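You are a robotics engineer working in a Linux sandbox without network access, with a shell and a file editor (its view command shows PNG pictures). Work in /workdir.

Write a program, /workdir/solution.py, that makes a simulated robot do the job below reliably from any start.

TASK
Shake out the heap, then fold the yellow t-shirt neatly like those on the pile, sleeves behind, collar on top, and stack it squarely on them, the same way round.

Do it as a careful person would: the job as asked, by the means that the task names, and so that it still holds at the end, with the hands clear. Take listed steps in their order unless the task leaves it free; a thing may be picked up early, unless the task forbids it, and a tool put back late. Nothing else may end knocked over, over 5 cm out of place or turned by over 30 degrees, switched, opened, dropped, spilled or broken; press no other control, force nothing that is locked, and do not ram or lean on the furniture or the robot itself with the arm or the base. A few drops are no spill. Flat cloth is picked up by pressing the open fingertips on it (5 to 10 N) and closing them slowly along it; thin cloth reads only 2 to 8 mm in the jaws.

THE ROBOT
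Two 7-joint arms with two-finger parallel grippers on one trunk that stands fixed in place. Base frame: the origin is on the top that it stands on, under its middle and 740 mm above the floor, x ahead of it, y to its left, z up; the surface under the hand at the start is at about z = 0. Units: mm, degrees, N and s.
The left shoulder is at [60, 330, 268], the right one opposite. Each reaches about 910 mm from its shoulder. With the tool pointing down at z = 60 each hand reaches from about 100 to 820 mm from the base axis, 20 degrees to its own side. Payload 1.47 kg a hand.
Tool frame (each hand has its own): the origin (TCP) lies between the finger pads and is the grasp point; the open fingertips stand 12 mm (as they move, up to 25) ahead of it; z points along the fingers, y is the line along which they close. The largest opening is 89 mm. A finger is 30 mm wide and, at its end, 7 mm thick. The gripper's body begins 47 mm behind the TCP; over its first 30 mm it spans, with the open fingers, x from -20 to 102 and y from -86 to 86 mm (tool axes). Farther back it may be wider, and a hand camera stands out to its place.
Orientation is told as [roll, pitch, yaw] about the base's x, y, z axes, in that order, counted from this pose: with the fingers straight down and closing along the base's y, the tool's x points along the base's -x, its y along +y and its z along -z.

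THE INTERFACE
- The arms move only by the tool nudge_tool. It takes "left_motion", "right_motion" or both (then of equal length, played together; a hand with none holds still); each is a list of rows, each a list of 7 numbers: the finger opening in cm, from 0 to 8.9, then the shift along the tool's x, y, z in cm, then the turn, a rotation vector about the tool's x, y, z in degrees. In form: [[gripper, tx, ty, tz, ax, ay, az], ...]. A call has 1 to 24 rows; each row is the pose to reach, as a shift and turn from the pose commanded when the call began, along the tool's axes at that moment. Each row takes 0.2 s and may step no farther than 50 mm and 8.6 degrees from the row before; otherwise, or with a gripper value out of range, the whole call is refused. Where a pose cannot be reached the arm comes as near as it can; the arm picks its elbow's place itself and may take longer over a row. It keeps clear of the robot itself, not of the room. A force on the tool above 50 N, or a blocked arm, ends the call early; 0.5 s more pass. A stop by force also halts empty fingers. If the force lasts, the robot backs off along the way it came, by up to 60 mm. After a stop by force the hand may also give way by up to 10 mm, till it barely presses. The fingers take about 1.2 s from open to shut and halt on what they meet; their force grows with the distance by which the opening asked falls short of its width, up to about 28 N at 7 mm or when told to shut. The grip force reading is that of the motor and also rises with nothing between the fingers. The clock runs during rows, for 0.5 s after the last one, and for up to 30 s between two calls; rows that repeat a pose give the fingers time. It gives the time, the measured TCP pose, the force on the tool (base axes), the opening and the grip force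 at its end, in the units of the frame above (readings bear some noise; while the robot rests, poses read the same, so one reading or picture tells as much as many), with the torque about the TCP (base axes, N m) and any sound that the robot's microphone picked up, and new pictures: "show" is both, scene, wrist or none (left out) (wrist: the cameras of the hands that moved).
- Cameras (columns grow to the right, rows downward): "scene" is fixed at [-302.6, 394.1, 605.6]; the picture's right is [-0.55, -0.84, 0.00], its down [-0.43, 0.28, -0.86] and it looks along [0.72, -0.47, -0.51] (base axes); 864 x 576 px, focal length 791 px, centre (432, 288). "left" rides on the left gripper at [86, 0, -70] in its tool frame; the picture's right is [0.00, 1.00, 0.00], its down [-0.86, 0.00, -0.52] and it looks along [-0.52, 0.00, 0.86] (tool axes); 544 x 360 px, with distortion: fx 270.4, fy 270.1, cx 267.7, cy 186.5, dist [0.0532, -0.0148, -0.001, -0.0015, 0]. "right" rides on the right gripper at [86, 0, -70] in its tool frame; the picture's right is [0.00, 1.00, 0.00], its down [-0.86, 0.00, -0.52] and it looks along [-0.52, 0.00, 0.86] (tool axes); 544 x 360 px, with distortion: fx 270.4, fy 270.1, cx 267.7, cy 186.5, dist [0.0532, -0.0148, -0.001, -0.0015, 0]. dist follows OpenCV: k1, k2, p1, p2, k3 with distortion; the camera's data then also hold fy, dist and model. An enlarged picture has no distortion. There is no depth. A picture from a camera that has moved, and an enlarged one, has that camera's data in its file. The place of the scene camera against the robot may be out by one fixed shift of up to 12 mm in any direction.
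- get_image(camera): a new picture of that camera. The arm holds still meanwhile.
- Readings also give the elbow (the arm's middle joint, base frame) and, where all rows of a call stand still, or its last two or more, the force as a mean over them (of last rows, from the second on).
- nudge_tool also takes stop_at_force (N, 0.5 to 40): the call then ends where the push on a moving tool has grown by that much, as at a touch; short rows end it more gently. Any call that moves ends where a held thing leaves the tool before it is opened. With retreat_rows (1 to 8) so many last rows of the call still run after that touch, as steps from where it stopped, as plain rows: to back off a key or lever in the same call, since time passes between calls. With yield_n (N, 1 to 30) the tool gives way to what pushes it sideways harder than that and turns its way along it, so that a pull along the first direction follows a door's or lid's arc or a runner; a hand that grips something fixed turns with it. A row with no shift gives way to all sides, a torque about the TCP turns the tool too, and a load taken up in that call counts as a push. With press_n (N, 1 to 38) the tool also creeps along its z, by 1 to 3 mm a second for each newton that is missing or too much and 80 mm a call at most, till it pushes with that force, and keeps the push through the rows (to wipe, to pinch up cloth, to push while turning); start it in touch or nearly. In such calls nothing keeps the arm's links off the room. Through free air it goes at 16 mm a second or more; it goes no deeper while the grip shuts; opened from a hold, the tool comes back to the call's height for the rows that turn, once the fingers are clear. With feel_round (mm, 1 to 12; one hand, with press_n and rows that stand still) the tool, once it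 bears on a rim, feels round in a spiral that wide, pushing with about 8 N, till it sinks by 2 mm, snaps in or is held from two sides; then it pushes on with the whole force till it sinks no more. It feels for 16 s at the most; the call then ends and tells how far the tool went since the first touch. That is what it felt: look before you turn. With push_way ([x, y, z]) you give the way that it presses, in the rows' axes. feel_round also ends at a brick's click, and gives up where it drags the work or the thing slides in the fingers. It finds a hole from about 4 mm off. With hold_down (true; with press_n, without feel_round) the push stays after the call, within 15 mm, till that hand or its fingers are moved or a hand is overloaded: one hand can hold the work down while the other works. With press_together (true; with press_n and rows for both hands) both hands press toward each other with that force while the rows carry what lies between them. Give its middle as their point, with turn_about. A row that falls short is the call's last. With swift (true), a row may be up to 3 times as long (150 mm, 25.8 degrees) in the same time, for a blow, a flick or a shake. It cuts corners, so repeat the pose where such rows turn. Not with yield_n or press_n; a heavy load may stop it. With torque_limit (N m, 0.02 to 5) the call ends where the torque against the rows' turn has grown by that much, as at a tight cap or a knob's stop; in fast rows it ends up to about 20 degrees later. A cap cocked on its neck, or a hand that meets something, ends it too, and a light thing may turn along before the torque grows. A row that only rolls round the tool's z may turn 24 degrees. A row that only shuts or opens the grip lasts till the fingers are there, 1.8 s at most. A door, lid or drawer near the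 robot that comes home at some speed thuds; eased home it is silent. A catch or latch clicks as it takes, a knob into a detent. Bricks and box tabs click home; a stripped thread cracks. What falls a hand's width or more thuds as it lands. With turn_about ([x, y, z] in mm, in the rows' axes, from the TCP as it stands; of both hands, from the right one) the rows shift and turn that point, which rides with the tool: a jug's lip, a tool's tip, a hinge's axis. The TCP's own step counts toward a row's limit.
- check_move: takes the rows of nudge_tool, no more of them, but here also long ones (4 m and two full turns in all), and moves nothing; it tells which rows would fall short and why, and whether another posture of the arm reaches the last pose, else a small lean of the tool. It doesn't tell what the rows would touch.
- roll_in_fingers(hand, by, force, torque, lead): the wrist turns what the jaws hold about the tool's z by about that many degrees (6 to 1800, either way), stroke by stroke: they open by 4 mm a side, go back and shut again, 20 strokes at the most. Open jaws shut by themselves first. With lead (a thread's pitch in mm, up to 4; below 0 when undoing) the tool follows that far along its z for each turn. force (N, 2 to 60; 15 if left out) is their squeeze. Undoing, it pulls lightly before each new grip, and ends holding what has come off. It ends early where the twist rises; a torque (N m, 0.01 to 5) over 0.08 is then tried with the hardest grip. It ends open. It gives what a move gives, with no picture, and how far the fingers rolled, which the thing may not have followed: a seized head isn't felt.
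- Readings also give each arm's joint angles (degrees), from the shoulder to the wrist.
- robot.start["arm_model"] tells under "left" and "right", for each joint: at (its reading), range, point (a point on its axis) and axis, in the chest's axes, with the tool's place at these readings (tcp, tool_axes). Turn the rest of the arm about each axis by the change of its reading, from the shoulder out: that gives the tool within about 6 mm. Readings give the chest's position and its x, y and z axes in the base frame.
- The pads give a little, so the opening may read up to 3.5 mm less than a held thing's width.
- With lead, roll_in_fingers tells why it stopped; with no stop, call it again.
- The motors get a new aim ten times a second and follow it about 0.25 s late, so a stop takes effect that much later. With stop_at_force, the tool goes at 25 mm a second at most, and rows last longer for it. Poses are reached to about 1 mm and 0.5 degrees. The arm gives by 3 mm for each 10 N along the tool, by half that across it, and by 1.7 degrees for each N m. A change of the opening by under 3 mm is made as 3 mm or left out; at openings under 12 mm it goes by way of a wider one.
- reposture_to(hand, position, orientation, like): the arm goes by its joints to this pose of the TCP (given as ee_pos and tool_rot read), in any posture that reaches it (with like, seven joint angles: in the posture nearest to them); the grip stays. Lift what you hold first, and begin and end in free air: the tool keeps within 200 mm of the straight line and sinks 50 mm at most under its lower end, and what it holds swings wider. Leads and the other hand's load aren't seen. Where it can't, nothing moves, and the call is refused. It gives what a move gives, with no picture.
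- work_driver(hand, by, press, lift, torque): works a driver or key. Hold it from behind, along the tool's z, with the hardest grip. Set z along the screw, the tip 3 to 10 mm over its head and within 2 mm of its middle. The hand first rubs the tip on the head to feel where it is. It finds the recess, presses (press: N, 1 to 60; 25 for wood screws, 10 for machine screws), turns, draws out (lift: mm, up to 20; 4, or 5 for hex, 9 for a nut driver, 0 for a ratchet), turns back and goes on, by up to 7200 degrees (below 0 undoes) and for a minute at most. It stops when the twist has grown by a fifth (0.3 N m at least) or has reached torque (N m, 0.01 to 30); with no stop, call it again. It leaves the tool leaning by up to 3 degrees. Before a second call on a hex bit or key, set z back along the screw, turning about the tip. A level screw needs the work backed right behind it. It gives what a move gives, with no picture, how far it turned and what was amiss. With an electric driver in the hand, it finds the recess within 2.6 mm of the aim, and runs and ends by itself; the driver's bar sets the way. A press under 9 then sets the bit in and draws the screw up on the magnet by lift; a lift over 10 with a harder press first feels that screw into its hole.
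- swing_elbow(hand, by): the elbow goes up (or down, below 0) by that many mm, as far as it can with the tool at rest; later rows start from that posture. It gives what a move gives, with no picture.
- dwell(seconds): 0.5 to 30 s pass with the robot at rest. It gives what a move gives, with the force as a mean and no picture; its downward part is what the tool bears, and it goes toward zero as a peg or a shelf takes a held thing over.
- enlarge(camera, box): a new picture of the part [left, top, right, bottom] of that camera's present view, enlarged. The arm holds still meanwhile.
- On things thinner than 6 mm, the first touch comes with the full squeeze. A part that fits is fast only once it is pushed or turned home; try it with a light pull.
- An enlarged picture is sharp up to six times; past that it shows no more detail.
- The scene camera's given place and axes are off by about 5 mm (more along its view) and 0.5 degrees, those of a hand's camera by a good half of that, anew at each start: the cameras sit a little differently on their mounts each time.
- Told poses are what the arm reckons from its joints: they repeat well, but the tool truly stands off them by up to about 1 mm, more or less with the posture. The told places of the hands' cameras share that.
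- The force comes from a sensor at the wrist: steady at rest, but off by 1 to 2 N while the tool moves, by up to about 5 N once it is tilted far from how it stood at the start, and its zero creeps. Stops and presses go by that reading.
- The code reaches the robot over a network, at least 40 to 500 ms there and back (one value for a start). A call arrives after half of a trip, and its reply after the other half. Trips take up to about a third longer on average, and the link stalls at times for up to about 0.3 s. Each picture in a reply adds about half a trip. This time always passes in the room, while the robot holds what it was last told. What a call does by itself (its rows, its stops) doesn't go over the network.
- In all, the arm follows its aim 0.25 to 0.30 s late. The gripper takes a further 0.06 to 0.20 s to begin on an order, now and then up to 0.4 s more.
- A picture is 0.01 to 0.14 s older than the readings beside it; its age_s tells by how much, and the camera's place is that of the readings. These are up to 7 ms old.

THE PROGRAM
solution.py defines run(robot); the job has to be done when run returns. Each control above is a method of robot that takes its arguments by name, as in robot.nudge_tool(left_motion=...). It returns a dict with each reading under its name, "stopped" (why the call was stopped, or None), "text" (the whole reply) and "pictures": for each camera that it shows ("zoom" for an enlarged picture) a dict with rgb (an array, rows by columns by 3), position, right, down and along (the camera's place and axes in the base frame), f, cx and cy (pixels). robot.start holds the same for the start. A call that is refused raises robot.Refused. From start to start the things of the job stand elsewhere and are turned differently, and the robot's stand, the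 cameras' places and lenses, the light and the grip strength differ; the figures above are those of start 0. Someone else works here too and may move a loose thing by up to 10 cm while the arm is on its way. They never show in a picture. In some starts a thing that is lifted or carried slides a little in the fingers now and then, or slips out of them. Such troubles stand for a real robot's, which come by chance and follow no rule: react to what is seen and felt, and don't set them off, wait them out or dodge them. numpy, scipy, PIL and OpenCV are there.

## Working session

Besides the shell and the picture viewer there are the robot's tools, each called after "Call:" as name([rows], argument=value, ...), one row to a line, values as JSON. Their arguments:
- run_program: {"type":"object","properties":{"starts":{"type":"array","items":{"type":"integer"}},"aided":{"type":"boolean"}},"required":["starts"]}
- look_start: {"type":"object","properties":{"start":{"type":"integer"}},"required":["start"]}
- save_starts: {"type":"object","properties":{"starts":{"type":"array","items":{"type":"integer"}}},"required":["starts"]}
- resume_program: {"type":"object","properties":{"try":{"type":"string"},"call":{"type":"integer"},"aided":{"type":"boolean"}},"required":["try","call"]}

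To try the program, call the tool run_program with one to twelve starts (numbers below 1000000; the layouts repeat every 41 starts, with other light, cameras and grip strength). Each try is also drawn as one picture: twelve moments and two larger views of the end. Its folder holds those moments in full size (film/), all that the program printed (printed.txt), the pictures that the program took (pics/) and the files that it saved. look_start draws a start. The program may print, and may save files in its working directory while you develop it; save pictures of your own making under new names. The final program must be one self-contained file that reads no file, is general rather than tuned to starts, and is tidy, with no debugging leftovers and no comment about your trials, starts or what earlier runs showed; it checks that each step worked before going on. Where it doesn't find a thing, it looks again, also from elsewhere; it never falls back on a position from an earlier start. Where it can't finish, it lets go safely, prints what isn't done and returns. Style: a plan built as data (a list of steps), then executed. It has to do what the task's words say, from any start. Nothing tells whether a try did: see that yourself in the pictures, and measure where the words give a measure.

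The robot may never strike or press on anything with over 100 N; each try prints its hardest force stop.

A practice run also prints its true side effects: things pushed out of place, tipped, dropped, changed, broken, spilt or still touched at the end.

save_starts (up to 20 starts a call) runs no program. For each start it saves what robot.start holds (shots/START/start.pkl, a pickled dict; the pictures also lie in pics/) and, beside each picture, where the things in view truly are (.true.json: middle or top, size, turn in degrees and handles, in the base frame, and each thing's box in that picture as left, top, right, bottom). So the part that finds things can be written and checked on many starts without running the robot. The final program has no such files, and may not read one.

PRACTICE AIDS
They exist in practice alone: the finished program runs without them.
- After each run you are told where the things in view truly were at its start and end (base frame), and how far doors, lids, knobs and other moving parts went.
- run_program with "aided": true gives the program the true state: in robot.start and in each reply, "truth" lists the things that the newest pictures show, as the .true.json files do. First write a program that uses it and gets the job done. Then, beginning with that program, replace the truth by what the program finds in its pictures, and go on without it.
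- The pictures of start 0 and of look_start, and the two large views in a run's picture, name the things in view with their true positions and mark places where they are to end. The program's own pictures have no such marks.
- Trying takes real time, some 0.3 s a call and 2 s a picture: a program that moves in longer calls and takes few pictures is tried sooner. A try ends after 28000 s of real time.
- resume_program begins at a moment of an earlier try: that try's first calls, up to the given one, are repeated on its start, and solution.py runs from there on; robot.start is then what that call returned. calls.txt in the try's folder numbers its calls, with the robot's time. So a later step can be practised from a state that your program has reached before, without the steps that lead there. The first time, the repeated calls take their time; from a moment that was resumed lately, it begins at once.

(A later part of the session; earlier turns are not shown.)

```bash
cd /workdir; cat src/a_arms.py src/d_hands.py
```

```text
"""Shakes out a heaped t-shirt, folds it and stacks it on a pile of folded ones.

Lengths are in mm, angles in degrees and forces in N, all in the base frame.
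"""
from collections import namedtuple
from contextlib import suppress
from functools import partial

import cv2
import numpy as np
from scipy import ndimage, optimize
from scipy.spatial.transform import Rotation

HANDS = ("left", "right")
SIDE = {"left": 1, "right": -1}
OTHER = {"left": "right", "right": "left"}
SHOULDER = {hand: np.array([60.0, 330.0 * SIDE[hand]]) for hand in HANDS}
DOWN = np.diag([-1.0, 1.0, -1.0])
YAW_MIDDLE = 140
MAX_ROWS = 24
OPEN = 89
WORKPLACE_X = (-180, 630)


class Setback(Exception):
    """A step did not work; the shirt has to be looked at again."""


def heading(angle):
    return np.array([np.cos(np.radians(angle)), np.sin(np.radians(angle))])


def angle_of(vector):
    return np.degrees(np.arctan2(vector[1], vector[0]))


def unit(vector):
    return np.asarray(vector, float) / max(np.linalg.norm(vector), 1e-9)


def across(vector):
    return np.array([-vector[1], vector[0]])


def wrap(angle, middle=0.0, period=360):
    return (angle - middle + period / 2) % period - period / 2 + middle


def finger_reach(opening):
    """How far the fingertips stand ahead of the TCP at this opening."""
    return np.sqrt(55.0**2 - ((opening - 18) / 2) ** 2) - 30


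class Pose(namedtuple("Pose", "x y z yaw lean_x lean_y grip")):
    """A hand's pose: the lean tips the wrist toward that horizontal direction."""

    @classmethod
    def at(cls, xy, z, yaw, lean=(0, 0), grip=0):
        return cls(xy[0], xy[1], z, yaw, lean[0], lean[1], grip)

    @property
    def xy(self):
        return np.array(self[:2])

    @property
    def place(self):
        return np.array(self[:3])

    @property
    def lean(self):
        return np.array(self[4:6])

    @property
    def axes(self):
        tip = Rotation.from_rotvec([-self.lean_y, self.lean_x, 0], degrees=True)
        return (tip * Rotation.from_euler("z", self.yaw, degrees=True)).as_matrix() @ DOWN

    def but(self, xy=None, lean=None, **fields):
        if xy is not None:
            fields.update(x=xy[0], y=xy[1])
        if lean is not None:
            fields.update(lean_x=lean[0], lean_y=lean[1])
        return self._replace(**fields)

    def raised(self, by):
        return self._replace(z=self.z + by)


class Arm:
    """One arm's geometry, to foresee its postures and the room that it takes up."""

    HAND_BALLS = np.array([[86, 0, -70, 27], [60, 0, -105, 15], [0, 28, -75, 38], [0, -28, -75, 38], [0, 0, -130, 50],
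                           [0, 0, -195, 52], [0, 0, -262, 55], [0, 0, -25, 20], [0, 0, -25, 20]], float)
    ARM_RADII = [62, 52, 52, 58, 96]
    RADII = np.r_[HAND_BALLS[:, 3], ARM_RADII]

    def __init__(self, model, chest):
        self.zero, self.limits = np.array(model["at"]), np.array(model["range"])
        self.points = np.array(model["point"]) + chest
        self.spins = np.array([unit(axis) for axis in model["axis"]])
        self.skews = np.cross(np.eye(3), self.spins[:, None])
        self.tcp, self.tool = np.array(model["tcp"]) + chest, np.array(model["tool_axes"]).T

    def chain(self, joints):
        """The tool's place and axes, and each joint's point and axis."""
        turn, shift, points, spins = np.eye(3), np.zeros(3), [], []
        for angle, point, spin, skew in zip(np.radians(joints - self.zero), self.points, self.spins, self.skews):
            points.append(turn @ point + shift)
            spins.append(turn @ spin)
            turn = turn @ (np.eye(3) + np.sin(angle) * skew + (1 - np.cos(angle)) * skew @ skew)
            shift = points[-1] - turn @ point
        return turn @ self.tcp + shift, turn @ self.tool, np.array(points), np.array(spins)

    def step(self, joints, goal_place, goal_axes, elbow_lift=0.0):
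        """The least change of the joints toward a tool pose, with a swing that raises the elbow."""
        place, axes, points, spins = self.chain(joints)
        error = np.r_[(goal_place - place) / 1000, np.cross(axes.T, goal_axes.T).sum(0) / 2]
        rates = np.hstack([np.cross(spins, place - points) / 1000, spins]).T
        swing = elbow_lift * np.r_[np.cross(spins[:3], points[3] - points[:3])[:, 2] / 1000, np.zeros(4)]
        change = swing + rates.T @ np.linalg.solve(rates @ rates.T + 1e-5 * np.eye(6), error - rates @ swing)
        return joints + np.degrees(change), points, spins

    def elbow_raised(self, joints):
        place, axes = self.chain(joints)[:2]
        for _ in range(40):
            joints = self.step(joints, place, axes, 2.0)[0]
        return joints

    def solve(self, joints, pose, elbow_lift=0.0):
        """The joints that reach a pose, starting from a rough guess."""
        for _ in range(30):
            change = self.step(joints, pose.place, pose.axes, elbow_lift)[0] - joints
            joints = joints + change * min(1, 15 / max(np.abs(change).max(), 1e-9))
        return joints

    def balls(self, joints, grip):
        """The middles of the balls that cover the hand, the forearm and the elbow."""
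        place, axes, points, spins = self.chain(joints)
        hand = self.HAND_BALLS[:, :3].copy()
        hand[-2:, 1] = grip / 2 + 22, -grip / 2 - 22
        wrist, elbow = points[4], points[3]
        forearm = spins[4] * np.sign(spins[4] @ (elbow - wrist))
        return np.vstack([place + hand @ axes.T, wrist + np.outer([0, 90, 180, 270], forearm), elbow])

    def follow(self, joints, track):
        """The joints at a track's end, the balls that cover the arm along it, and its least distance from a stop."""
        balls, slack = [], np.inf
        for pose in track:
            goal = pose.axes
            joints = self.step(self.step(joints, pose.place, goal)[0], pose.place, goal)[0]
            slack = min(slack, (joints - self.limits[:, 0]).min(), (self.limits[:, 1] - joints).min())
            balls.append(self.balls(joints, pose.grip))
        return joints, np.array(balls), slack


def fixed_balls():
    """The camera pole with its bracket, and the arms' feet and shoulders, as (x, y, z, radius)."""
    pole = [[0, 0, 20, 52], [35, 0, 65, 35]] + [[-0.25 * z, 0, 70 + z, 30] for z in range(0, 700, 50)]
    feet = [[*SHOULDER[hand], z, radius] for hand in HANDS for z, radius in ((30, 64), (110, 58), (190, 60), (268, 85))]
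    return np.array(pole + feet, float)


def room_left(balls):
    """The least gap between the arms, and from them to the trunk, the table and the bounds of the workplace."""
    fixed, radii = fixed_balls(), Arm.RADII
    left, right = balls["left"], balls["right"]
    gaps = [(np.linalg.norm(left[:, :, None] - right[:, None], axis=3) - radii[:, None] - radii).min()]
    for arm in (left, right):
        hand = arm[:, :len(Arm.HAND_BALLS)]
        gaps += [(np.linalg.norm(hand[:, :, None] - fixed[:, :3], axis=3) - Arm.HAND_BALLS[:, 3:] - fixed[:, 3]).min(),
                 (arm[..., 0] - radii).min() - WORKPLACE_X[0], WORKPLACE_X[1] - (arm[..., 0] + radii).max(),
                 (hand[:, 0, 2] - radii[0]).min()]
    return min(gaps)


class Arms:
    """Moves the hands along way points given in the base frame."""

    def __init__(self, robot):
        self.robot = robot
        self.reply = robot.start
        self.arm = {hand: Arm(robot.start["arm_model"][hand], robot.start["chest position"]) for hand in HANDS}
        self.pose = {}
        for hand in HANDS:
            width = self.width(hand)
            self.read_pose(hand, YAW_MIDDLE * SIDE[hand], min(width, OPEN) if width > 20 else 0)

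    def width(self, hand):
        return self.reply[hand + "_width"]

    def read_pose(self, hand, yaw_near, grip):
        """Takes the commanded pose from the readings, allowing for the arm's give."""
        axes = Rotation.from_euler("xyz", self.reply[hand + "_tool_rot"], degrees=True).as_matrix() @ DOWN
        place = np.array(self.reply[hand + "_ee_pos"], float)
        force = np.array(self.reply[hand + "_force"], float)
        if np.linalg.norm(force) > 4:
            place -= 0.15 * (force + axes[:, 2] * (force @ axes[:, 2]))
        lean = -unit(axes[:2, 2]) * np.degrees(np.arccos(np.clip(-axes[2, 2], -1, 1)))
        spin = Pose(0, 0, 0, 0, *lean, 0).axes @ DOWN
        yaw = angle_of((spin.T @ axes @ DOWN)[:2, 0])
        self.pose[hand] = Pose(*place, wrap(yaw, yaw_near), *lean, grip)

    def joints(self, hand):
        return np.array(self.reply[hand + "_joint angles"], float)

    def rows(self, hand, poses):
        start, rows, last = self.pose[hand], [], np.zeros(3)
        back = start.axes.T
        for pose in poses:
            turn = Rotation.from_matrix(back @ pose.axes).as_rotvec(degrees=True)
            last = min(turn, turn - 360 * unit(turn), key=lambda option: np.linalg.norm(option - last))
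            rows.append([float(pose.grip) / 10, *(back @ (pose.place - start.place) / 10).tolist(), *last.tolist()])
        return rows

    def divide(self, ways, step, turn, starts=None):
        """Cuts the hands' way points into rows that they pass together."""
        tracks = {hand: [(starts or self.pose)[hand]] for hand in ways}
        for goals in zip(*ways.values()):
            legs = [(np.array(tracks[hand][-1]), np.array(goal)) for hand, goal in zip(ways, goals)]
            count = max(max(np.linalg.norm((b - a)[:3]) / step, np.linalg.norm((b - a)[3:6]) / turn) for a, b in legs)
            count = max(1, int(np.ceil(count)))
            for hand, (a, b) in zip(ways, legs):
                tracks[hand] += [Pose(*(a + (b - a) * k / count)[:6], b[6]) for k in range(1, count + 1)]
        return {hand: track[1:] for hand, track in tracks.items()}

    def room(self, *stages, postures=None):
        """The least gap on these ways, with the elbows raised between stages; a joint near its stop counts as one.

        A hand with a posture, (pose, joints), starts from there.
        """
        poses, joints, gaps = dict(self.pose), {hand: self.joints(hand) for hand in HANDS}, []
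        for hand, posture in (postures or {}).items():
            poses[hand], joints[hand] = posture
        for number, ways in enumerate(stages):
            tracks, balls = self.divide(ways, 45, 14, poses), {}
            for hand in HANDS:
                if number and hand in ways:
                    joints[hand] = self.arm[hand].elbow_raised(joints[hand])
                track = tracks.get(hand, [poses[hand]])
                joints[hand], balls[hand], slack = self.arm[hand].follow(joints[hand], track)
                poses[hand] = track[-1]
                gaps += [12 + 2 * slack] if hand in ways else []
            gaps.append(room_left(balls))
        return min(gaps)

    def raise_elbow(self, hand):
        arm, joints = self.arm[hand], self.joints(hand)
        if np.linalg.norm(arm.chain(arm.elbow_raised(joints))[2][3] - arm.chain(joints)[2][3]) > 25:
            self.reply = self.robot.swing_elbow(hand=hand, by=200)
            self.read_pose(hand, self.pose[hand].yaw, self.pose[hand].grip)

    def reachable(self, ways):
        tracks = self.divide(ways, 1e4, 60)
        motion = {hand + "_motion": self.rows(hand, track) for hand, track in tracks.items()}
        try:
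            return "fall short" not in self.robot.check_move(**motion)["text"]
        except self.robot.Refused:
            return False

    def play(self, tracks, **options):
        motion = {hand + "_motion": self.rows(hand, track) for hand, track in tracks.items()}
        self.reply = self.robot.nudge_tool(**motion, **options)
        for hand, track in tracks.items():
            self.read_pose(hand, track[-1].yaw, track[-1].grip)

    def move(self, ways, step=45, turn=7.5, show="none", **options):
        """Follows the way points; raises Setback if the hands do not get there."""
        tracks = self.divide(ways, step, turn)
        count = len(next(iter(tracks.values())))
        for part in np.array_split(np.arange(count), -(-count // MAX_ROWS)):
            piece = {hand: track[part[0]:part[-1] + 1] for hand, track in tracks.items()}
            shown = show if part[-1] == count - 1 else "none"
            self.play(piece, show=shown, **options)
            if "left the tool" in (self.reply["stopped"] or "") and all(track[-1].grip for track in piece.values()):
                self.play(self.divide({hand: track[-1:] for hand, track in piece.items()}, step, turn), show=shown, **options)
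            if self.reply["stopped"]:
                raise Setback(self.reply["stopped"])
            for hand, track in piece.items():
                if np.linalg.norm(self.pose[hand].place - track[-1].place) > 10:
                    raise Setback(f"the {hand} hand did not reach its place")


PINCH_FORCE = 8
AMPLE_ROOM = 18
SHOULDER_TURN = 70
LONGEST_SPAN = 615


def wrist_and_elbow(hand, pose):
    """Roughly how far the wrist is from the shoulder's axis and from the shoulder, and the elbow's x."""
    tool = pose.axes[:, 2]
    flange = pose.place - 269 * tool - [*SHOULDER[hand], 268]
    out = np.array([*unit(flange[:2]), 0])
    wrist = flange - 76 * unit(np.cross(tool, np.cross(out, tool)))
    radius, span = wrist @ out, np.linalg.norm(wrist)
    bend = np.arccos(np.clip((298**2 + span**2 - 351**2) / (2 * 298 * span), -1, 1))
    return radius, span, SHOULDER[hand][0] + out[0] * 298 * np.cos(np.arctan2(wrist[2], radius) + bend)


def eased(hand, pose, way=(1.0, 0.0)):
    """The pose, leant along that line just enough for the arm to be neither cramped nor stretched."""
    way = np.asarray(way) * (1 if (pose.xy - SHOULDER[hand]) @ way >= 0 else -1)
    stretched = wrist_and_elbow(hand, pose)[1] > LONGEST_SPAN
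    for lean in range(0, 44, 2):
        leant = pose.but(lean=pose.lean + lean * (-way if stretched else way))
        radius, span, elbow_x = wrist_and_elbow(hand, leant)
        if radius > 145 and elbow_x > -35 and span <= LONGEST_SPAN:
            break
    return leant


def wrist_turn(hand, pose):
    """The last joint's turn from its stop, 0 to 360."""
    out = (pose.place - 269 * pose.axes[:, 2])[:2] - SHOULDER[hand]
    return (pose.yaw - angle_of(out)) * SIDE[hand]


def wound(hand, way, period=180):
    """The way with each further half or whole turn of the jaws that the wrist allows."""
    ways = [[pose.but(yaw=pose.yaw + period * k) for pose in way] for k in range(-4, 5)]
    return [way for way in ways if all(8 < wrist_turn(hand, pose) < 352 for pose in way)]


def staged(ways, breaks):
    """The ways cut before these way points, where the elbows are to be raised."""
    cuts = [0, *breaks, None]
    return [{hand: way[start:end] for hand, way in ways.items()} for start, end in zip(cuts, cuts[1:])]


def camera_gap(ways):
    """A quick measure of the room between each hand's camera and the other hand."""
    gaps = []
    for poses in zip(*ways.values()):
        cameras = [pose.place + pose.axes @ [86, 0, -70] for pose in poses]
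        bodies = [pose.place + pose.axes @ [0, 0, -70] for pose in poses]
        gaps += [np.linalg.norm(cameras[0] - cameras[1]) - 54]
        gaps += [np.linalg.norm(camera - body) - 65 for camera, body in zip(cameras, bodies[::-1])]
    return min(gaps)


class Hands(Arms):
    """Cloth handling with one hand or both."""

    def routes(self, goals):
        """Ways through free air to these poses: straight, or turning the hands while they are well apart."""
        def apart(hand, like, x=None):
            x = np.clip(like.x, 210, 450) if x is None else x
            return eased(hand, Pose.at((x, 170 * SIDE[hand]), 260, like.yaw, grip=goals[hand].grip))

        now = self.pose
        yield {hand: [goal] for hand, goal in goals.items()}
        yield {hand: [apart(hand, goal), goal] for hand, goal in goals.items()}
        yield {hand: [apart(hand, now[hand]), goal] for hand, goal in goals.items()}
        yield {hand: [apart(hand, now[hand]), apart(hand, now[hand], 345), apart(hand, goal, 345), apart(hand, goal), goal]
               for hand, goal in goals.items()}

    def roomiest(self, options, stages_of=lambda option: [option]):
        """The first option with ample room, else the one with the most; None if all are too tight."""
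        rated = []
        for option in options:
            stages = stages_of(option)
            rated.append((self.room(*stages), option))
            if rated[-1][0] >= AMPLE_ROOM and self.reachable(stages[0]):
                return option
        rated = sorted((pair for pair in rated if 0 < pair[0] < AMPLE_ROOM), key=lambda pair: -pair[0])
        return next((option for _, option in rated[:6] if self.reachable(stages_of(option)[0])), None)

    def travel(self, route, **options):
        """Moves empty hands through free air."""
        self.move({hand: way + way[-1:] for hand, way in route.items()}, step=60, turn=14, swift=True, **options)

    def go_to(self, goals, **options):
        route = self.roomiest(self.routes(goals))
        if route is None:
            for hand in goals:
                self.raise_elbow(hand)
            route = self.roomiest(self.routes(goals))
        if route is None:
            raise Setback("no free way for the arms")
        self.travel(route, **options)

    def approach(self, plans, breaks=()):
        """Brings the hands over the start of the best of these plans, and returns it with its turn of the jaws."""
        def stages(option):
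            route, ways = option
            first, *rest = staged(ways, breaks)
            return [{hand: route[hand] + way for hand, way in first.items()}, *rest]

        def options():
            for plan in plans:
                turned = [{}]
                for hand, way in plan.items():
                    turned = [{**ways, hand: option} for ways in turned for option in wound(hand, way)]
                for ways in turned:
                    if len(ways) == 1 or camera_gap(ways) > 0:
                        for route in self.routes({hand: self.hover(hand, way[0]) for hand, way in ways.items()}):
                            yield route, ways

        best = self.roomiest(options(), stages)
        if best is None:
            raise Setback("out of reach")
        self.travel(best[0])
        return best[1]

    def upright(self, hand, pose, shoulder_turn=None):
        """The joints that reach a pose with the elbow at its highest, or with the shoulder turned as given."""
        bearing = -SIDE[hand] * angle_of((pose.place - 269 * pose.axes[:, 2])[:2] - SHOULDER[hand])
        joints = self.arm[hand].solve(np.array([bearing, 10, 0, 100, 0, 90, wrist_turn(hand, pose) - 180]), pose, 1.0)
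        if shoulder_turn is None:
            return joints
        return self.arm[hand].solve(joints + (shoulder_turn - joints[0]) * np.array([1, 0, -1, 0, 0, 0, 0]), pose)

    def swing_room(self, hand, joints):
        """The least gap while the arm goes by its joints to that posture."""
        way = np.linspace(self.joints(hand), joints, 12)[1:]
        other = OTHER[hand]
        return room_left({hand: np.array([self.arm[hand].balls(stop, OPEN) for stop in way]),
                          other: self.arm[other].balls(self.joints(other), OPEN)[None]})

    def swing(self, hand, pose, joints):
        """Takes an empty hand to a pose by way of its joints."""
        turn = Rotation.from_matrix(pose.axes @ DOWN).as_euler("xyz", degrees=True)
        try:
            self.reply = self.robot.reposture_to(hand=hand, position=pose.place.tolist(), orientation=turn.tolist(),
                                                 like=joints.tolist())
        except self.robot.Refused as refusal:
            raise Setback(str(refusal)) from refusal
        self.read_pose(hand, pose.yaw, self.pose[hand].grip)

    def square_elbows(self):
        """Brings the arms back to the posture in which the elbows give way sideways, not backward."""
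        for hand in HANDS:
            if abs(self.joints(hand)[0] - SHOULDER_TURN) > 14:
                self.swing(hand, self.pose[hand], self.upright(hand, self.pose[hand], SHOULDER_TURN))

    @staticmethod
    def touching(xy, surface, yaw, lean=(0, 0), opening=0):
        """The pose in which the fingertips meet a level surface at this place."""
        pose = Pose.at(xy, 0, yaw, lean, opening)
        axes = pose.axes
        tips = axes[:, 2] * finger_reach(opening)
        drop = abs(axes[2, 0]) * 15 + abs(axes[2, 1]) * (opening / 2 + 7)
        return pose.but(xy=pose.xy - tips[:2], z=surface - tips[2] + drop)

    def pinch_pose(self, hand, xy, closing, opening=40, surface=3):
        """Fingertips on the cloth at this place, closing along that line."""
        yaw = angle_of(closing) - 90
        lean = eased(hand, self.touching(xy, surface, yaw, opening=opening), across(unit(closing))).lean
        return self.touching(xy, surface, yaw, lean, opening)

    @staticmethod
    def hover(hand, pose):
        return eased(hand, pose.raised(85))

    def press(self, poses, strokes):
        """Presses the open fingertips on the cloth and keeps them pressed through these (shift, opening) pairs."""
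        self.move({hand: [pose.raised(25), pose.raised(4)] for hand, pose in poses.items()}, step=35)
        self.play({hand: [pose, pose, *(pose.but(xy=pose.xy + shift, grip=grip) for shift, grip in strokes)]
                   for hand, pose in self.pose.items() if hand in poses}, press_n=PINCH_FORCE)

    def pinch(self, poses, opening, slide=(0, 0)):
        """Closes the fingers slowly along the cloth; a slide of half the opening keeps one finger in its place."""
        grips = [*range(opening - 4, 11, -4), 0, 0]
        self.press(poses, [(np.multiply(slide, 1 - grip / opening), grip) for grip in grips])
        self.check_hold(poses)

    def check_hold(self, hands):
        for hand in hands:
            if self.width(hand) < 0.4:
                raise Setback(f"the {hand} hand holds nothing")

    def release(self, opening=45, sweep=(0, 0)):
        """Opens both hands and lifts them off; with a sweep they first brush the edge that they held flat."""
        self.move({hand: [self.pose[hand].but(grip=opening)] for hand in HANDS})
        swept = {hand: pose.but(xy=pose.xy + sweep) for hand, pose in self.pose.items()}
        options = [{hand: [pose, pose.but(xy=pose.xy + 0.2 * np.asarray(sweep)).raised(25),
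                           self.hover(hand, pose.but(xy=pose.xy + [3 * ahead, 0], lean=pose.lean + [ahead, 0]))]
                    for hand, pose in swept.items()} for ahead in (0, 10, 20)]
        self.move(max(options, key=lambda ways: min(self.room(ways), AMPLE_ROOM)), step=18 if np.any(sweep) else 45)
```

```bash
cd /workdir; cat src/b_vision.py src/c_shapes.py src/e_pile.py; cat dev/dbg.py dev/dbg2.py dev/aid1.py dev/v1.py
```

```text
def project(picture, points):
    """Picture columns and rows of base-frame points; -1 behind the camera."""
    rays = points - np.asarray(picture["position"])
    depth = rays @ np.asarray(picture["along"])
    ahead = depth > 1
    depth = np.where(ahead, depth, 1)
    x, y = rays @ np.asarray(picture["right"]) / depth, rays @ np.asarray(picture["down"]) / depth
    if picture.get("dist") is not None:
        k1, k2, p1, p2, k3 = picture["dist"]
        r = np.minimum(x * x + y * y, 2.5)
        gain = 1 + k1 * r + k2 * r**2 + k3 * r**3
        x, y = x * gain + 2 * p1 * x * y + p2 * (r + 2 * x * x), y * gain + p1 * (r + 2 * y * y) + 2 * p2 * x * y
    columns = picture["f"] * x + picture["cx"]
    rows = picture.get("fy", picture["f"]) * y + picture["cy"]
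    return np.where(ahead, columns, -1).astype(np.float32), np.where(ahead, rows, -1).astype(np.float32)


class Grid:
    """A level window seen from above: rows run against x, columns against y."""

    def __init__(self, x_range, y_range, cell):
        self.corner, self.cell = np.array([x_range[1], y_range[1]], float), cell
        self.x, self.y = np.meshgrid(np.arange(x_range[1], x_range[0], -cell),
                                     np.arange(y_range[1], y_range[0], -cell), indexing="ij")

    def points(self, z):
        return np.dstack([self.x, self.y, np.full(self.x.shape, z)])

    def places(self, mask):
        return np.column_stack([self.x[mask], self.y[mask]])

    def sample(self, layer, places):
        index = (self.corner - np.asarray(places, float)) / self.cell
        return ndimage.map_coordinates(layer, np.moveaxis(np.atleast_2d(index), -1, 0), output=float, order=1,
                                       mode="nearest")

    def fill(self, outline):
        mask = np.zeros(self.x.shape, np.uint8)
        index = (self.corner - outline)[:, ::-1] / self.cell
        return cv2.fillPoly(mask, [np.round(index * 8).astype(np.int32)], 1, shift=3) > 0


class Photo:
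    """A hand camera's picture, with how yellow each pixel is against the wooden top."""

    YELLOW_OVER_WOOD = 0.43
    FINGER_ROW = 205

    def __init__(self, picture):
        self.picture = picture
        rgb = cv2.GaussianBlur(np.asarray(picture["rgb"], np.float32), (0, 0), 0.8) + 2
        self.light = np.log(rgb[..., 0] + rgb[..., 1])
        self.green = np.log(rgb[..., 1] / rgb[..., 0])
        tint = self.green + np.log(rgb[..., 1] / rgb[..., 2])
        rows, columns = np.indices(tint.shape)
        height, width = tint.shape
        inside = (np.minimum(rows, height - 1 - rows) > 1) & (np.minimum(columns, width - 1 - columns) > 1)
        self.trust = (inside * np.exp(-np.hypot(columns - width / 2, rows - height / 2) / 50)).astype(np.float32)
        bench = Grid((110, 330), picture["position"][1] + np.array([-330, 330]), 8).points(0)
        clear = self.pick(self.trust * (rows < self.FINGER_ROW), bench) > 0
        tints, greens, lights = (self.pick(layer, bench)[clear] for layer in (tint, self.green, self.light))
        wood = np.abs(tints - np.percentile(tints, 15)) < 0.15
        self.yellow = (tint - np.median(tints[wood])) / self.YELLOW_OVER_WOOD
        self.green -= np.median(greens[wood])
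        dark = (self.light < np.median(lights[wood]) - 0.8) & (self.yellow < 0.5)
        fingers = ndimage.binary_opening((rows > self.FINGER_ROW) & (dark | (self.yellow < -0.4)), iterations=2)
        fingers = ndimage.binary_propagation(fingers & (rows > height - 8), mask=fingers)
        self.trust[ndimage.distance_transform_edt(~fingers) < 9] = 0

    def pick(self, layer, points):
        return cv2.remap(layer, *project(self.picture, points), cv2.INTER_LINEAR)


class TopView:
    """Photos laid together on a level plane."""

    def __init__(self, photos, grid, z=3):
        self.photos, self.grid, self.z = photos, grid, z
        points = grid.points(z)
        self.trust = np.array([photo.pick(photo.trust, points) for photo in photos])
        self.seen = self.trust.max(0) > 0
        self.yellow = self.blend([photo.pick(photo.yellow, points) for photo in photos])
        self.green = self.blend([photo.pick(photo.green, points) for photo in photos])
        self.lights = [photo.pick(photo.light, points) for photo in photos]
        self.cloth = ndimage.binary_opening(self.seen & (self.yellow > 0.55), iterations=2)

    def blend(self, layers):
        return (np.array(layers) * self.trust).sum(0) / np.maximum(self.trust.sum(0), 1e-12)

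    def patches(self, least_area=6000):
        """The separate pieces of cloth in view, the largest first."""
        labels, count = ndimage.label(self.cloth)
        areas = ndimage.sum(self.cloth, labels, range(1, count + 1)) * self.grid.cell**2
        return [ndimage.binary_fill_holes(labels == k + 1) for k in np.argsort(-areas) if areas[k] > least_area]

    def creases(self):
        """Thin dark lines, such as seams and edges, as a share of the brightness."""
        fine, wide = 1.5 / self.grid.cell, 6 / self.grid.cell
        return self.blend([cv2.GaussianBlur(light, (0, 0), wide) - cv2.GaussianBlur(light, (0, 0), fine)
                           for light in self.lights])


class Frame:
    """Places on a garment: u from its collar toward its hem, v to the left of that."""

    def __init__(self, collar, angle):
        self.collar, self.angle = np.asarray(collar, float), angle
        self.along = heading(angle)
        self.side = across(self.along)

    def place(self, u, v=0.0):
        return self.collar + np.multiply.outer(u, self.along) + np.multiply.outer(v, self.side)

    def local(self, places):
        offset = np.asarray(places) - self.collar
        return offset @ self.along, offset @ self.side


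class Patch:
    """One piece of cloth in a top view."""

    def __init__(self, view, mask):
        self.view, self.grid, self.mask = view, view.grid, mask
        self.places = self.grid.places(mask)
        self.rim = self.grid.places(mask & ~ndimage.binary_erosion(mask))
        self.middle = self.places.mean(0)
        self.area = len(self.places) * self.grid.cell**2
        inner, outer = ndimage.distance_transform_edt(mask), ndimage.distance_transform_edt(~mask)
        self.depth_map = np.where(mask, inner - 0.5, 0.5 - outer) * self.grid.cell

    def depth(self, places):
        """How far inside the cloth these places are; below zero outside."""
        return self.grid.sample(self.depth_map, places)

    def tip(self, direction, near=None):
        """The part of the rim, or of the rim near a place, that lies farthest in that direction."""
        reach = self.rim @ unit(direction)
        if near is not None:
            reach = reach - 3 * np.maximum(np.linalg.norm(self.rim - near, axis=1) - 60, 0)
        return self.rim[reach > reach.max() - 3].mean(0)

    def far_ends(self):
        """The two tips that lie farthest apart."""
        ways = [heading(angle) for angle in range(0, 180, 2)]
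        way = max(ways, key=lambda way: np.ptp(self.rim @ way))
        return self.tip(way), self.tip(-way)

    def inward(self, tip, by):
        """A place on the cloth that far in from a tip."""
        near = self.places[np.linalg.norm(self.places - tip, axis=1) < 2 * by]
        return tip - by * unit(tip - near.mean(0))

    def edge(self, start, way):
        """Where a line from a place on the cloth last leaves it."""
        line = start + np.outer(np.arange(0, 320.0), way)
        on_cloth = np.flatnonzero(self.depth(line) > 0)
        return line[on_cloth[-1]] if len(on_cloth) else line[0]


SHIRT_LENGTH, SHIRT_HALF_WIDTH, COLLAR_HALF_WIDTH = 427, 161, 58
SHOULDER_POINT, ARMPIT = (36, 143), 185
PACKET_LENGTH, PACKET_HALF_WIDTH = 224, 89


def shirt_edges(folded_sides=()):
    """Points along the neck, shoulders, sides and hem of the shirt, as (u, v), with these sides folded in."""
    neck = [((3, 0), (-2, 35), 2), ((SHIRT_LENGTH, 60), (SHIRT_LENGTH, 10), 3)]
    open_side = [((0, COLLAR_HALF_WIDTH), SHOULDER_POINT, 7), ((SHIRT_LENGTH, 126), (SHIRT_LENGTH, 80), 3),
                 ((ARMPIT + 45, SHIRT_HALF_WIDTH), (SHIRT_LENGTH - 30, SHIRT_HALF_WIDTH), 10)]
    folded_side = [((0, COLLAR_HALF_WIDTH), (8, 75), 2), ((45, PACKET_HALF_WIDTH), (SHIRT_LENGTH - 30, PACKET_HALF_WIDTH), 14)]
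    return np.vstack([np.linspace(*line) * [1, side] for side in (1, -1)
                      for line in neck + (folded_side if side in folded_sides else open_side)])


def fit_outline(patch, folded_sides=(), angles=(0, 180)):
    """The frame in which the shirt's edges best follow the patch's rim, and by how much they miss it."""
    edges = shirt_edges(folded_sides)

    def misses(values):
        return patch.depth(Frame(values[:2], values[2]).place(*edges.T))

    def guess(angle):
        return [*(patch.middle - Frame((0, 0), angle).place(210, -35 * sum(folded_sides))), angle]

    fits = [optimize.least_squares(misses, guess(angle), loss="soft_l1", f_scale=4, diff_step=1e-3,
                                   x_scale=[1, 1, 0.3], max_nfev=30) for angle in angles]
    best = min(fits, key=lambda fit: fit.cost)
    return Frame(best.x[:2], best.x[2]), np.abs(best.fun)


def front_neckline(patch, frame):
    """How dark the strongest line is that runs where the low neckline of the front would."""
    lines, v = patch.view.creases(), np.linspace(-40, 40, 33)
    return max(np.median(patch.grid.sample(lines, frame.place(u - 0.014 * v**2, v + shift)))
               for u in range(58, 84, 2) for shift in range(-10, 11, 2))


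def hem_corners(patch, toward):
    """The two corners of the end of the cloth that lies in that direction, by the hand on their side."""
    return {hand: patch.tip(toward + [0, 0.8 * SIDE[hand]]) for hand in HANDS}


class Block(namedtuple("Block", "middle angle length width")):
    """A folded shirt from above, or arrays of its poses with x and y first; the angle points from collar to fold."""

    @property
    def along(self):
        return heading(self.angle)

    def place(self, u, v=0.0):
        return Frame(self.middle, self.angle).place(u, v)

    def stop(self, index):
        return self._replace(middle=self.middle[:, index], angle=self.angle[index])

    def behind(self, face, gap=0):
        """Where the fingers stand that push it in this direction, counted from its own."""
        return self.middle - heading(self.angle + face) * ((self.width if face % 180 else self.length) / 2 + 15 + gap)

    def outline(self, margin):
        return self.place((self.length / 2 + margin) * np.array([1, 1, -1, -1]), (self.width / 2 + margin) * np.array([1, -1, -1, 1]))

    def gap_to(self, place):
        (x, y), (cos, sin) = (place[0] - self.middle[0], place[1] - self.middle[1]), self.along
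        return np.hypot(np.maximum(np.abs(x * cos + y * sin) - self.length / 2, 0),
                        np.maximum(np.abs(y * cos - x * sin) - self.width / 2, 0))

    def off(self, other, slack):
        """How far it is from the other block, in units of the slack in x, in y and in angle."""
        errors = np.stack([*(self.middle.T - other.middle).T, wrap(self.angle - other.angle)], axis=-1)
        return np.linalg.norm(errors / slack, axis=-1)

    def moved_like(self, before, after):
        """This block, shifted and turned as the one is against the other."""
        shift = Frame(before.middle, before.angle).local(after.middle)
        return self._replace(middle=self.place(*shift), angle=self.angle + wrap(after.angle - before.angle))


Stack = namedtuple("Stack", "block pile overhang")


def block_around(patch, angle_near=None):
    """The rectangle that a folded shirt fills, squared to its straight edges."""
    (x, y), sizes, angle = cv2.minAreaRect(patch.rim.astype(np.float32))
    angle = angle + 90 * (sizes[1] > sizes[0]) if angle_near is None else wrap(angle, angle_near, 90)
    middle = np.array([x, y])
    for _ in range(2):
        frame = Frame(middle, angle)
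        stations = np.linspace(-65, 65, 14)
        sides = [[side * frame.local(patch.edge(frame.place(u), side * frame.side))[1] for u in stations] for side in (1, -1)]
        left, right = (np.polyfit(stations, side, 1) for side in sides)
        u = frame.local(patch.rim)[0]
        middle = frame.place((u.max() + u.min()) / 2, (left[1] - right[1]) / 2)
        angle += np.degrees(left[0] - right[0]) / 2
    return Block(middle, angle, np.ptp(u), left[1] + right[1])


def collar_lines(patch, block):
    """How strong the lines are in the middle of the collar's end, and of the other end."""
    u, v = Frame(block.middle, block.angle).local(patch.places)
    lines = patch.view.creases()[patch.mask]
    inner = (patch.depth(patch.places) > 12) & (np.abs(v) < 55)
    return [lines[inner & (end * u > block.length / 2 - 75)].std() for end in (-1, 1)]


def table_end(patch):
    """How far ahead the wooden top reaches beside the bench, on the side of this pile."""
    view = patch.view
    top = (view.seen & (view.green < 0.07)) | (patch.depth_map > -12)
    across_lane = np.sign(patch.middle[1]) * np.linspace(440, 530, 10)
    return next((x for x in range(int(patch.middle[0]), 480, 5)
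                 if view.grid.sample(top, [(x, y) for y in across_lane]).mean() < 0.6), 480)


FOOT_CLEARANCE, UPRIGHT_REACH, WRIST_SHIFT = 100, 226, 4.6
BENCH_HALF_WIDTH, STAGE = 375, (355, 250)
PIVOT_LEAD, MOST_SLIP, MOST_CURVE = 35, 7, 0.3
MOST_SIDE_LEAN, BACK_LEAN, RUN_UP = 9, 4, 25
NEAR_ENOUGH = 1.5

Trip = namedtuple("Trip", "goal slack lane bare")


def pushed(block, face, length, slip, first_curve, last_curve):
    """The block's poses under steady two-finger pushes, one push for each of the values.

    A point a little ahead of its middle can be steered like a car, with a little slip to the side.
    """
    share = np.linspace(0, 1, 11)[:, None]
    angles = block.angle + length * share * (first_curve + (last_curve - first_curve) * share / 2)
    steps = heading((angles[1:] + angles[:-1]) / 2 + face + slip) * length / 10
    leads = PIVOT_LEAD * heading(angles + face)
    gone = np.pad(np.cumsum(steps, 1), ((0, 0), (1, 0), (0, 0)))
    return block._replace(middle=block.middle.reshape(2, 1, -1) + leads[:, :1] + gone - leads, angle=angles)


def cramping(block, face, foot, bare, gap):
    """How much too near its foot the pushing arm's wrist is, and how much a lean to the left would help that."""
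    out = block.behind(face, gap + (not bare) * BACK_LEAN * WRIST_SHIFT) - foot
    reach = np.linalg.norm(out, axis=0)
    return UPRIGHT_REACH - reach, (across(heading(block.angle + face)) * out).sum(0) / reach


def first_pushes(hand, block, trip):
    """The face and the poses of the first push of each good way to the goal in one or two pushes, the best first.

    Beside the bench the pile's middle stays behind the lane's x; a bare pile is not pushed from the bench's middle.
    """
    goal, slack, lane, bare = trip
    foot = SHOULDER[hand][:, None, None]
    clearance = min(FOOT_CLEARANCE, block.gap_to(SHOULDER[hand]), goal.gap_to(SHOULDER[hand]))

    def miss(end):
        off = end.off(goal, slack)
        return 20 * off + 50 * np.maximum(off - 0.5, 0)

    def paths(values, faces):
        start = block
        for face, part in zip(faces, values.reshape(len(faces), 4, -1)):
            path = pushed(start, face, *part)
            start = path.stop(-1)
            yield face, path, part

    def cost(values, faces):
        total = 0
        for face, path, (length, slip, *curves) in paths(values, faces):
            (x, y), (cramp, sideways) = path.middle, cramping(path, face, foot, bare, RUN_UP * np.eye(11, 1))
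            faults = [2 * (clearance - path.gap_to(foot)), 0.15 * (cramp + 10),
                      2 * (cramp - WRIST_SHIFT * MOST_SIDE_LEAN * np.abs(sideways)),
                      10 * (path.behind(face, 165)[0] - WORKPLACE_X[1]), x - max(block.middle[0], goal.middle[0] + 22, STAGE[0] + 30),
                      np.minimum(x - lane, np.abs(y) - BENCH_HALF_WIDTH), STAGE[1] - 15 - np.abs(y),
                      bare * (190 - np.abs(path.behind(face)[1]))]
            effort = 8 + length * (0.02 + 0.0005 * slip**2 + 0.4 * np.square(curves).sum(0))
            total += np.maximum(faults, 0).sum((0, 1)) + effort
        return total + miss(path.stop(-1))

    limits = [(15, 500), (-MOST_SLIP, MOST_SLIP), (-MOST_CURVE, MOST_CURVE), (-MOST_CURVE, MOST_CURVE)]
    turns = [()] if block.off(goal, slack) < NEAR_ENOUGH else [(), (90,), (-90,)]
    fits = []
    for faces in (face + np.array([0, *turn]) for face in (0, 90, 180, 270) for turn in turns):
        fit = optimize.differential_evolution(cost, limits * len(faces), args=(faces,), popsize=20, maxiter=120, tol=0.02,
                                              seed=0, polish=False, vectorized=True, updating="deferred")
        face, path, _ = next(paths(fit.x, faces))
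        fits.append((fit.fun, face, [block._replace(middle=middle, angle=angle)
                                     for middle, angle in zip(path.middle[..., 0].T, path.angle[:, 0])]))
    fits.sort(key=lambda fit: fit[0])
    return [(face, path) for total, face, path in fits if total < min(fits[0][0] + 50, miss(block))]


def drawn_up(hand, pose):
    """A pose above this one, with the wrist leant away from the arm's foot when it is near to it, but not backward."""
    out = pose.xy - SHOULDER[hand]
    return pose.raised(140).but(lean=np.maximum(unit(out), [0, -1]) * np.clip((360 - np.linalg.norm(out)) / 5, 0, 28))


class Mover(Hands):
    """Looks at the pile and slides it over the table with one hand."""

    def swing_over(self, hand, ways):
        """Swings the hand to the start of the roomiest of these ways, and returns that way; None if all are too tight."""
        rated = []
        for way in ways:
            joints = self.upright(hand, way[0])
            room = self.room({hand: way}, postures={hand: (way[0], joints)})
            rated.append((min(room, self.swing_room(hand, joints), AMPLE_ROOM), way, joints))
            if rated[-1][0] == AMPLE_ROOM:
                break
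        room, way, joints = max(rated, key=lambda option: option[0], default=(0, None, None))
        if room <= 0:
            return None
        self.swing(hand, way[0], joints)
        return way

    def stand_aside(self, hand):
        aside = Pose.at((400, 300 * SIDE[hand]), 400, 25 * SIDE[hand], (10, 0), OPEN)
        if np.linalg.norm(self.pose[hand].place - aside.place) > 20:
            self.go_to({hand: aside})

    def view_from_above(self, hand, place, z):
        """A top view of what lies at that place and height, without the bench's middle."""
        self.stand_aside(OTHER[hand])
        bearing = angle_of(place - SHOULDER[hand])
        yaws = [bearing + SIDE[hand] * turn for turn in (25, 55, 85, 335, 305)]
        if not self.swing_over(hand, [[Pose.at(place + 44 * heading(yaw), 400, yaw, 28 * heading(yaw), OPEN)] for yaw in yaws]):
            raise Setback("no free way to look at the pile")
        self.move({hand: [self.pose[hand].but(grip=OPEN)]}, show="wrist")
        grid = Grid(place[0] + np.array([-330, 330]), np.sort(SIDE[hand] * np.array([120, abs(place[1]) + 330])), 1.5)
        return TopView([Photo(self.reply["pictures"][hand])], grid, z)

    def stroke(self, hand, face, path, bare):
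        """The ways of a hand that pushes a block through these poses; its camera may pass over a bare pile."""
        def side_lean(stop, gap=0):
            cramp, sideways = cramping(stop, face, SHOULDER[hand], bare, gap)
            return np.sign(sideways) * np.clip(cramp / WRIST_SHIFT / max(abs(sideways), 0.3), 0, MOST_SIDE_LEAN)

        opening = np.interp(max(abs(side_lean(stop)) for stop in path), [3, MOST_SIDE_LEAN], [OPEN, 60])

        def behind(stop, gap=0):
            ahead = heading(stop.angle + face)
            lean = side_lean(stop, gap) * across(ahead) - (not bare) * BACK_LEAN * ahead
            return self.touching(stop.behind(face, gap), 2, stop.angle + face, lean, opening)

        first, last = behind(path[0], RUN_UP), behind(path[-1], 20)
        way = [drawn_up(hand, first), first, *map(behind, path), last, drawn_up(hand, last)]
        return wound(hand, way, 180 if bare else 360)

    def push(self, hand, block, trip):
        """Slides the block toward the goal with the open fingertips; returns where it should be, None if no push helps."""
        for face, path in first_pushes(hand, block, trip):
            way = self.swing_over(hand, self.stroke(hand, face, path, trip.bare))
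            if way and self.reachable({hand: way[1:]}):
                self.move({hand: way[1:2]})
                self.move({hand: way[2:]}, step=28)
                return path[-1]
        return None


import os, time, json
START = int(os.getcwd().split('start')[-1].split('_')[0]) if 'start' in os.getcwd() else 0
LOG = open('log.txt', 'a'); T0 = time.time()
def log(*a):
    LOG.write(' '.join(str(np.round(x, 1).tolist()) if isinstance(x, (np.ndarray, float, np.floating)) else str(x) for x in a) + '\n'); LOG.flush()
class Spy:
    def __init__(s, r):
        import pickle
        if 'arm_model' not in r.start: r.start['arm_model'] = pickle.load(open(f'/workdir/shots/{START}/start.pkl', 'rb'))['arm_model']
        s.r = r; s.start = r.start; s.Refused = r.Refused; s.n = 0; s.truth = {t['name']: t for t in r.start.get('truth') or []}
    def __getattr__(s, name):
        def call(**k):
            s.n += 1
            try: d = getattr(s.r, name)(**k)
            except s.r.Refused as e:
                log(f'#{s.n} {name} REFUSED', e); raise
            for t in d.get('truth') or []: s.truth[t['name']] = t
            if name == 'check_move' and 'every' in d['text']: pass
            elif name == 'check_move': log(f'#{s.n} check', d['text'][:260].replace('\n', ';'))
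            elif 'left_ee_pos' in d:
                hs = [h for h in HANDS if h + '_motion' in k or k.get('hand') == h]
                log(f"#{s.n} [{time.time()-T0:.0f}s t={d['time']}] {name[:5]}", {a: (np.round(b).astype(int).tolist() if a == 'like' else b) for a, b in k.items() if 'motion' not in a and b != 'none' and a not in ('position', 'orientation', 'hand')} or '', 'STOP ' + d['stopped'] if d['stopped'] else '',
                    *[f"| {h[0]} {np.round(d[h+'_ee_pos']).astype(int).tolist()} {np.round(d[h+'_tool_rot']).astype(int).tolist()} F{d[h+'_force']} w{d[h+'_width']} e{d[h+'_elbow'][0]:.0f} j{','.join(str(round(x)) for x in d[h+'_joint angles'])}" for h in hs])
                hp = [l for l in d['text'].split('\n') if 'hardest' in l]
                if hp and hp != getattr(s, 'hp', None): s.hp = hp; log('    HARDEST', hp)
                if 'short' in d['text']: log('    SHORT', d['text'].split('time:')[0][:300])
                if 'sound' in d['text'] or 'heard' in d['text']: log('    SOUND', [l for l in d['text'].split('\n') if 'sound' in l or 'heard' in l])
            return d
        return call
    def shirt(s):
        t = s.truth.get('yellow t-shirt')
        if t: log('    truth', t['own_corners'], 'box', t['corners'], 'neck', t['neck'], 'open', t['lies_open'], 'top', t['top_z'])
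        return t
    def face_down(s):
        c = np.array(s.truth['yellow t-shirt']['own_corners'])[:, :2]
        return (c[:, 0] * np.roll(c[:, 1], -1) - c[:, 1] * np.roll(c[:, 0], -1)).sum() < 0
_room = Arms.room
def room(s, *ways, **k):
    r = _room(s, *ways, **k)
    if k and r < 18: log('    room', round(r), why(s, *ways, **k))
    s.tried = getattr(s, 'tried', []) + [(r, ways)]; s.rooms = getattr(s, 'rooms', []) + [round(r)]; return r
Arms.room = room
_roomiest = Hands.roomiest
def roomiest(s, *a):
    s.rooms = []; s.tried = []; t = time.process_time(); r = _roomiest(s, *a)
    if len(s.rooms) > 1 or r is None or s.rooms[0] < 25: log('    rooms', s.rooms, f'{time.process_time()-t:.1f}s')
    if s.rooms and max(s.rooms) < 12: log('    why', why(s, *max(s.tried, key=lambda p: p[0])[1]))
    return r
Hands.roomiest = roomiest
def why(H, *stages, postures={}):
    poses = dict(H.pose); Q = {h: H.joints(h) for h in HANDS}; out = []
    for h, p in postures.items(): poses[h], Q[h] = p
    for sn, ways in enumerate(stages):
        tracks = H.divide(ways, 45, 14, poses); n = len(next(iter(tracks.values()))); B = {}
        for h in HANDS:
            q = Q[h]; bs = []; worst = (999,); T = tracks.get(h, [poses[h]] * n); qs = []
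            if sn and h in ways: q = H.arm[h].elbow_raised(q)
            for i, p in enumerate(T):
                q, b, sl = H.arm[h].follow(q, [p]); bs.append(b[0]); qs.append(np.round(q).astype(int).tolist())
                if sl < worst[0]: worst = (round(sl), i, qs[-1], np.round(p).astype(int).tolist())
            B[h] = np.array(bs); Q[h] = q; poses[h] = T[-1]
            if worst[0] < 3: out.append((sn, h, 'joint', worst))
            r = Arm.RADII; fx = fixed_balls(); k = len(Arm.HAND_BALLS)
            for name, g in (('fixed', np.linalg.norm(B[h][:, :k, None] - fx[:, :3], axis=3) - r[:k, None] - fx[:, 3]), ('rear', B[h][..., 0] - r - WORKPLACE_X[0]), ('front', WORKPLACE_X[1] - B[h][..., 0] - r), ('table', B[h][:, :1, 2] - r[0])):
                if g.min() < 15:
                    i = np.unravel_index(g.argmin(), g.shape); out.append((sn, h, name, round(g.min()), [int(x) for x in i], np.round(T[i[0]]).astype(int).tolist(), qs[i[0]]))
        g = np.linalg.norm(B['left'][:, :, None] - B['right'][:, None], axis=3) - r[:, None] - r
        if g.min() < 15:
            i = np.unravel_index(g.argmin(), g.shape); out.append((sn, 'arms', round(g.min()), [int(x) for x in i], [np.round(t[i[0]]).astype(int).tolist() for t in tracks.values()]))
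    return out

def ticket(name):
    for k in range(1000):
        try: os.mkdir(f'/tmp/ticket_{name}_{k}'); return k
        except FileExistsError: pass

_swing_room = Hands.swing_room
def swing_room(s, h, q):
    r = _swing_room(s, h, q)
    if r < 18: log('    swing room', round(r), np.round(s.joints(h)).tolist(), np.round(q).tolist())
    return r
Hands.swing_room = swing_room

def piles(H):
    ts = sorted((t for t in H.reply.get('truth') or [] if t['name'].startswith('folded')), key=lambda t: -t['centre'][2])
    if ts: log('    piles', [(t['centre'], wrap(t['yaw'] - 90)) for t in ts])
    H.robot.shirt()
def traced(cls, name, after=None):
    f = getattr(cls, name) if cls else globals()[name]
    def g(*a, **k):
        r = f(*a, **k); after(r, *a, **k); return r
    setattr(cls, name, g) if cls else globals().__setitem__(name, g)
traced(Job, 'look', lambda r, j, *a: (j.hands.robot.shirt(), log('LOOK', j.shirt.middle, round(j.shirt.area))))
traced(Job, 'look_at_pile', lambda b, j, *a: (piles(j.hands), log('PILE', j.pile.middle, wrap(j.pile.angle))))
traced(Job, 'find_pile', lambda b, j, *a: (piles(j.hands), j.pile and log('PILE', j.pile.middle, wrap(j.pile.angle), 'lane', j.lane)))
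traced(Job, 'look_at_stack', lambda b, j, *a: (piles(j.hands), log('STACK', j.stack.block.middle, wrap(j.stack.block.angle), *j.stack.block[2:], 'over', *j.stack[2:])))
traced(Job, 'is_packet', lambda b, j: log('PACKET', b, j.packet.length, j.packet.width, 100 * j.shirt.area / j.packet.length / j.packet.width))
traced(None, 'steps_left', lambda r, j, f, s: log('LEFT', s, [x.name for x in r][:3], len(r)))
traced(None, 'fit_outline', lambda r, p, *a: log('FIT', a[0] if a else '', r[0].collar, r[0].angle, 'miss', r[1].mean(), r[1].max()))
traced(None, 'block_around', lambda b, p, *a: log('BLOCK', *b))
traced(None, 'collar_lines', lambda c, *a: log('COLLAR', np.array(c, float) * 100))
traced(None, 'hem_corners', lambda c, *a: log('HEM', c['left'], c['right'], np.linalg.norm(c['left'] - c['right'])))
traced(Mover, 'stroke', lambda r, s, h, face, path, low: log('PUSH', face, path[0].middle, wrap(path[0].angle), '->', path[-1].middle, wrap(path[-1].angle), 'r', min(np.linalg.norm(p.behind(face) - SHOULDER[h]) for p in path)))
_attempt = attempt
def attempt(job, step):
    log('=====', step.name); ok = _attempt(job, step); log('CHECK', step.name, 'ok' if ok else 'FAILED'); return ok
_print = print
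def print(*a): log('PRINT', *a); _print(*a)
_run = run
def run(robot):
    try: _run(Spy(robot))
    except Exception:
        import traceback; log(traceback.format_exc()); raise
    log('END')

_neck = front_neckline
def front_neckline(p, f):
    r = _neck(p, f); log('NECK', r * 1000); return r
_front = Job.shows_front
def shows_front(j):
    r = _front(j); R = j.hands.robot
    log('FACE', ('up' if r else 'down') if not R.truth else 'down' if R.face_down() else 'up', j.frame.collar, j.frame.angle, 'seen', r)
    return r
Job.shows_front = shows_front

_half = Job.fold_in_half
def half(j):
    global END_BITE
    if not hasattr(j, 'var'): j.var = ticket('A' if j.collar_side < 0 else 'B') % 2
    END_BITE = [Bite(60, 20, 6), Bite(40, 42, 6)][j.var]; log('VARIANT', END_BITE); _half(j)
for P in (PLAN, FOLD):
    k = [s.name for s in P].index('fold it in half'); P[k] = globals().setdefault('HS', P[k]._replace(action=half))
```

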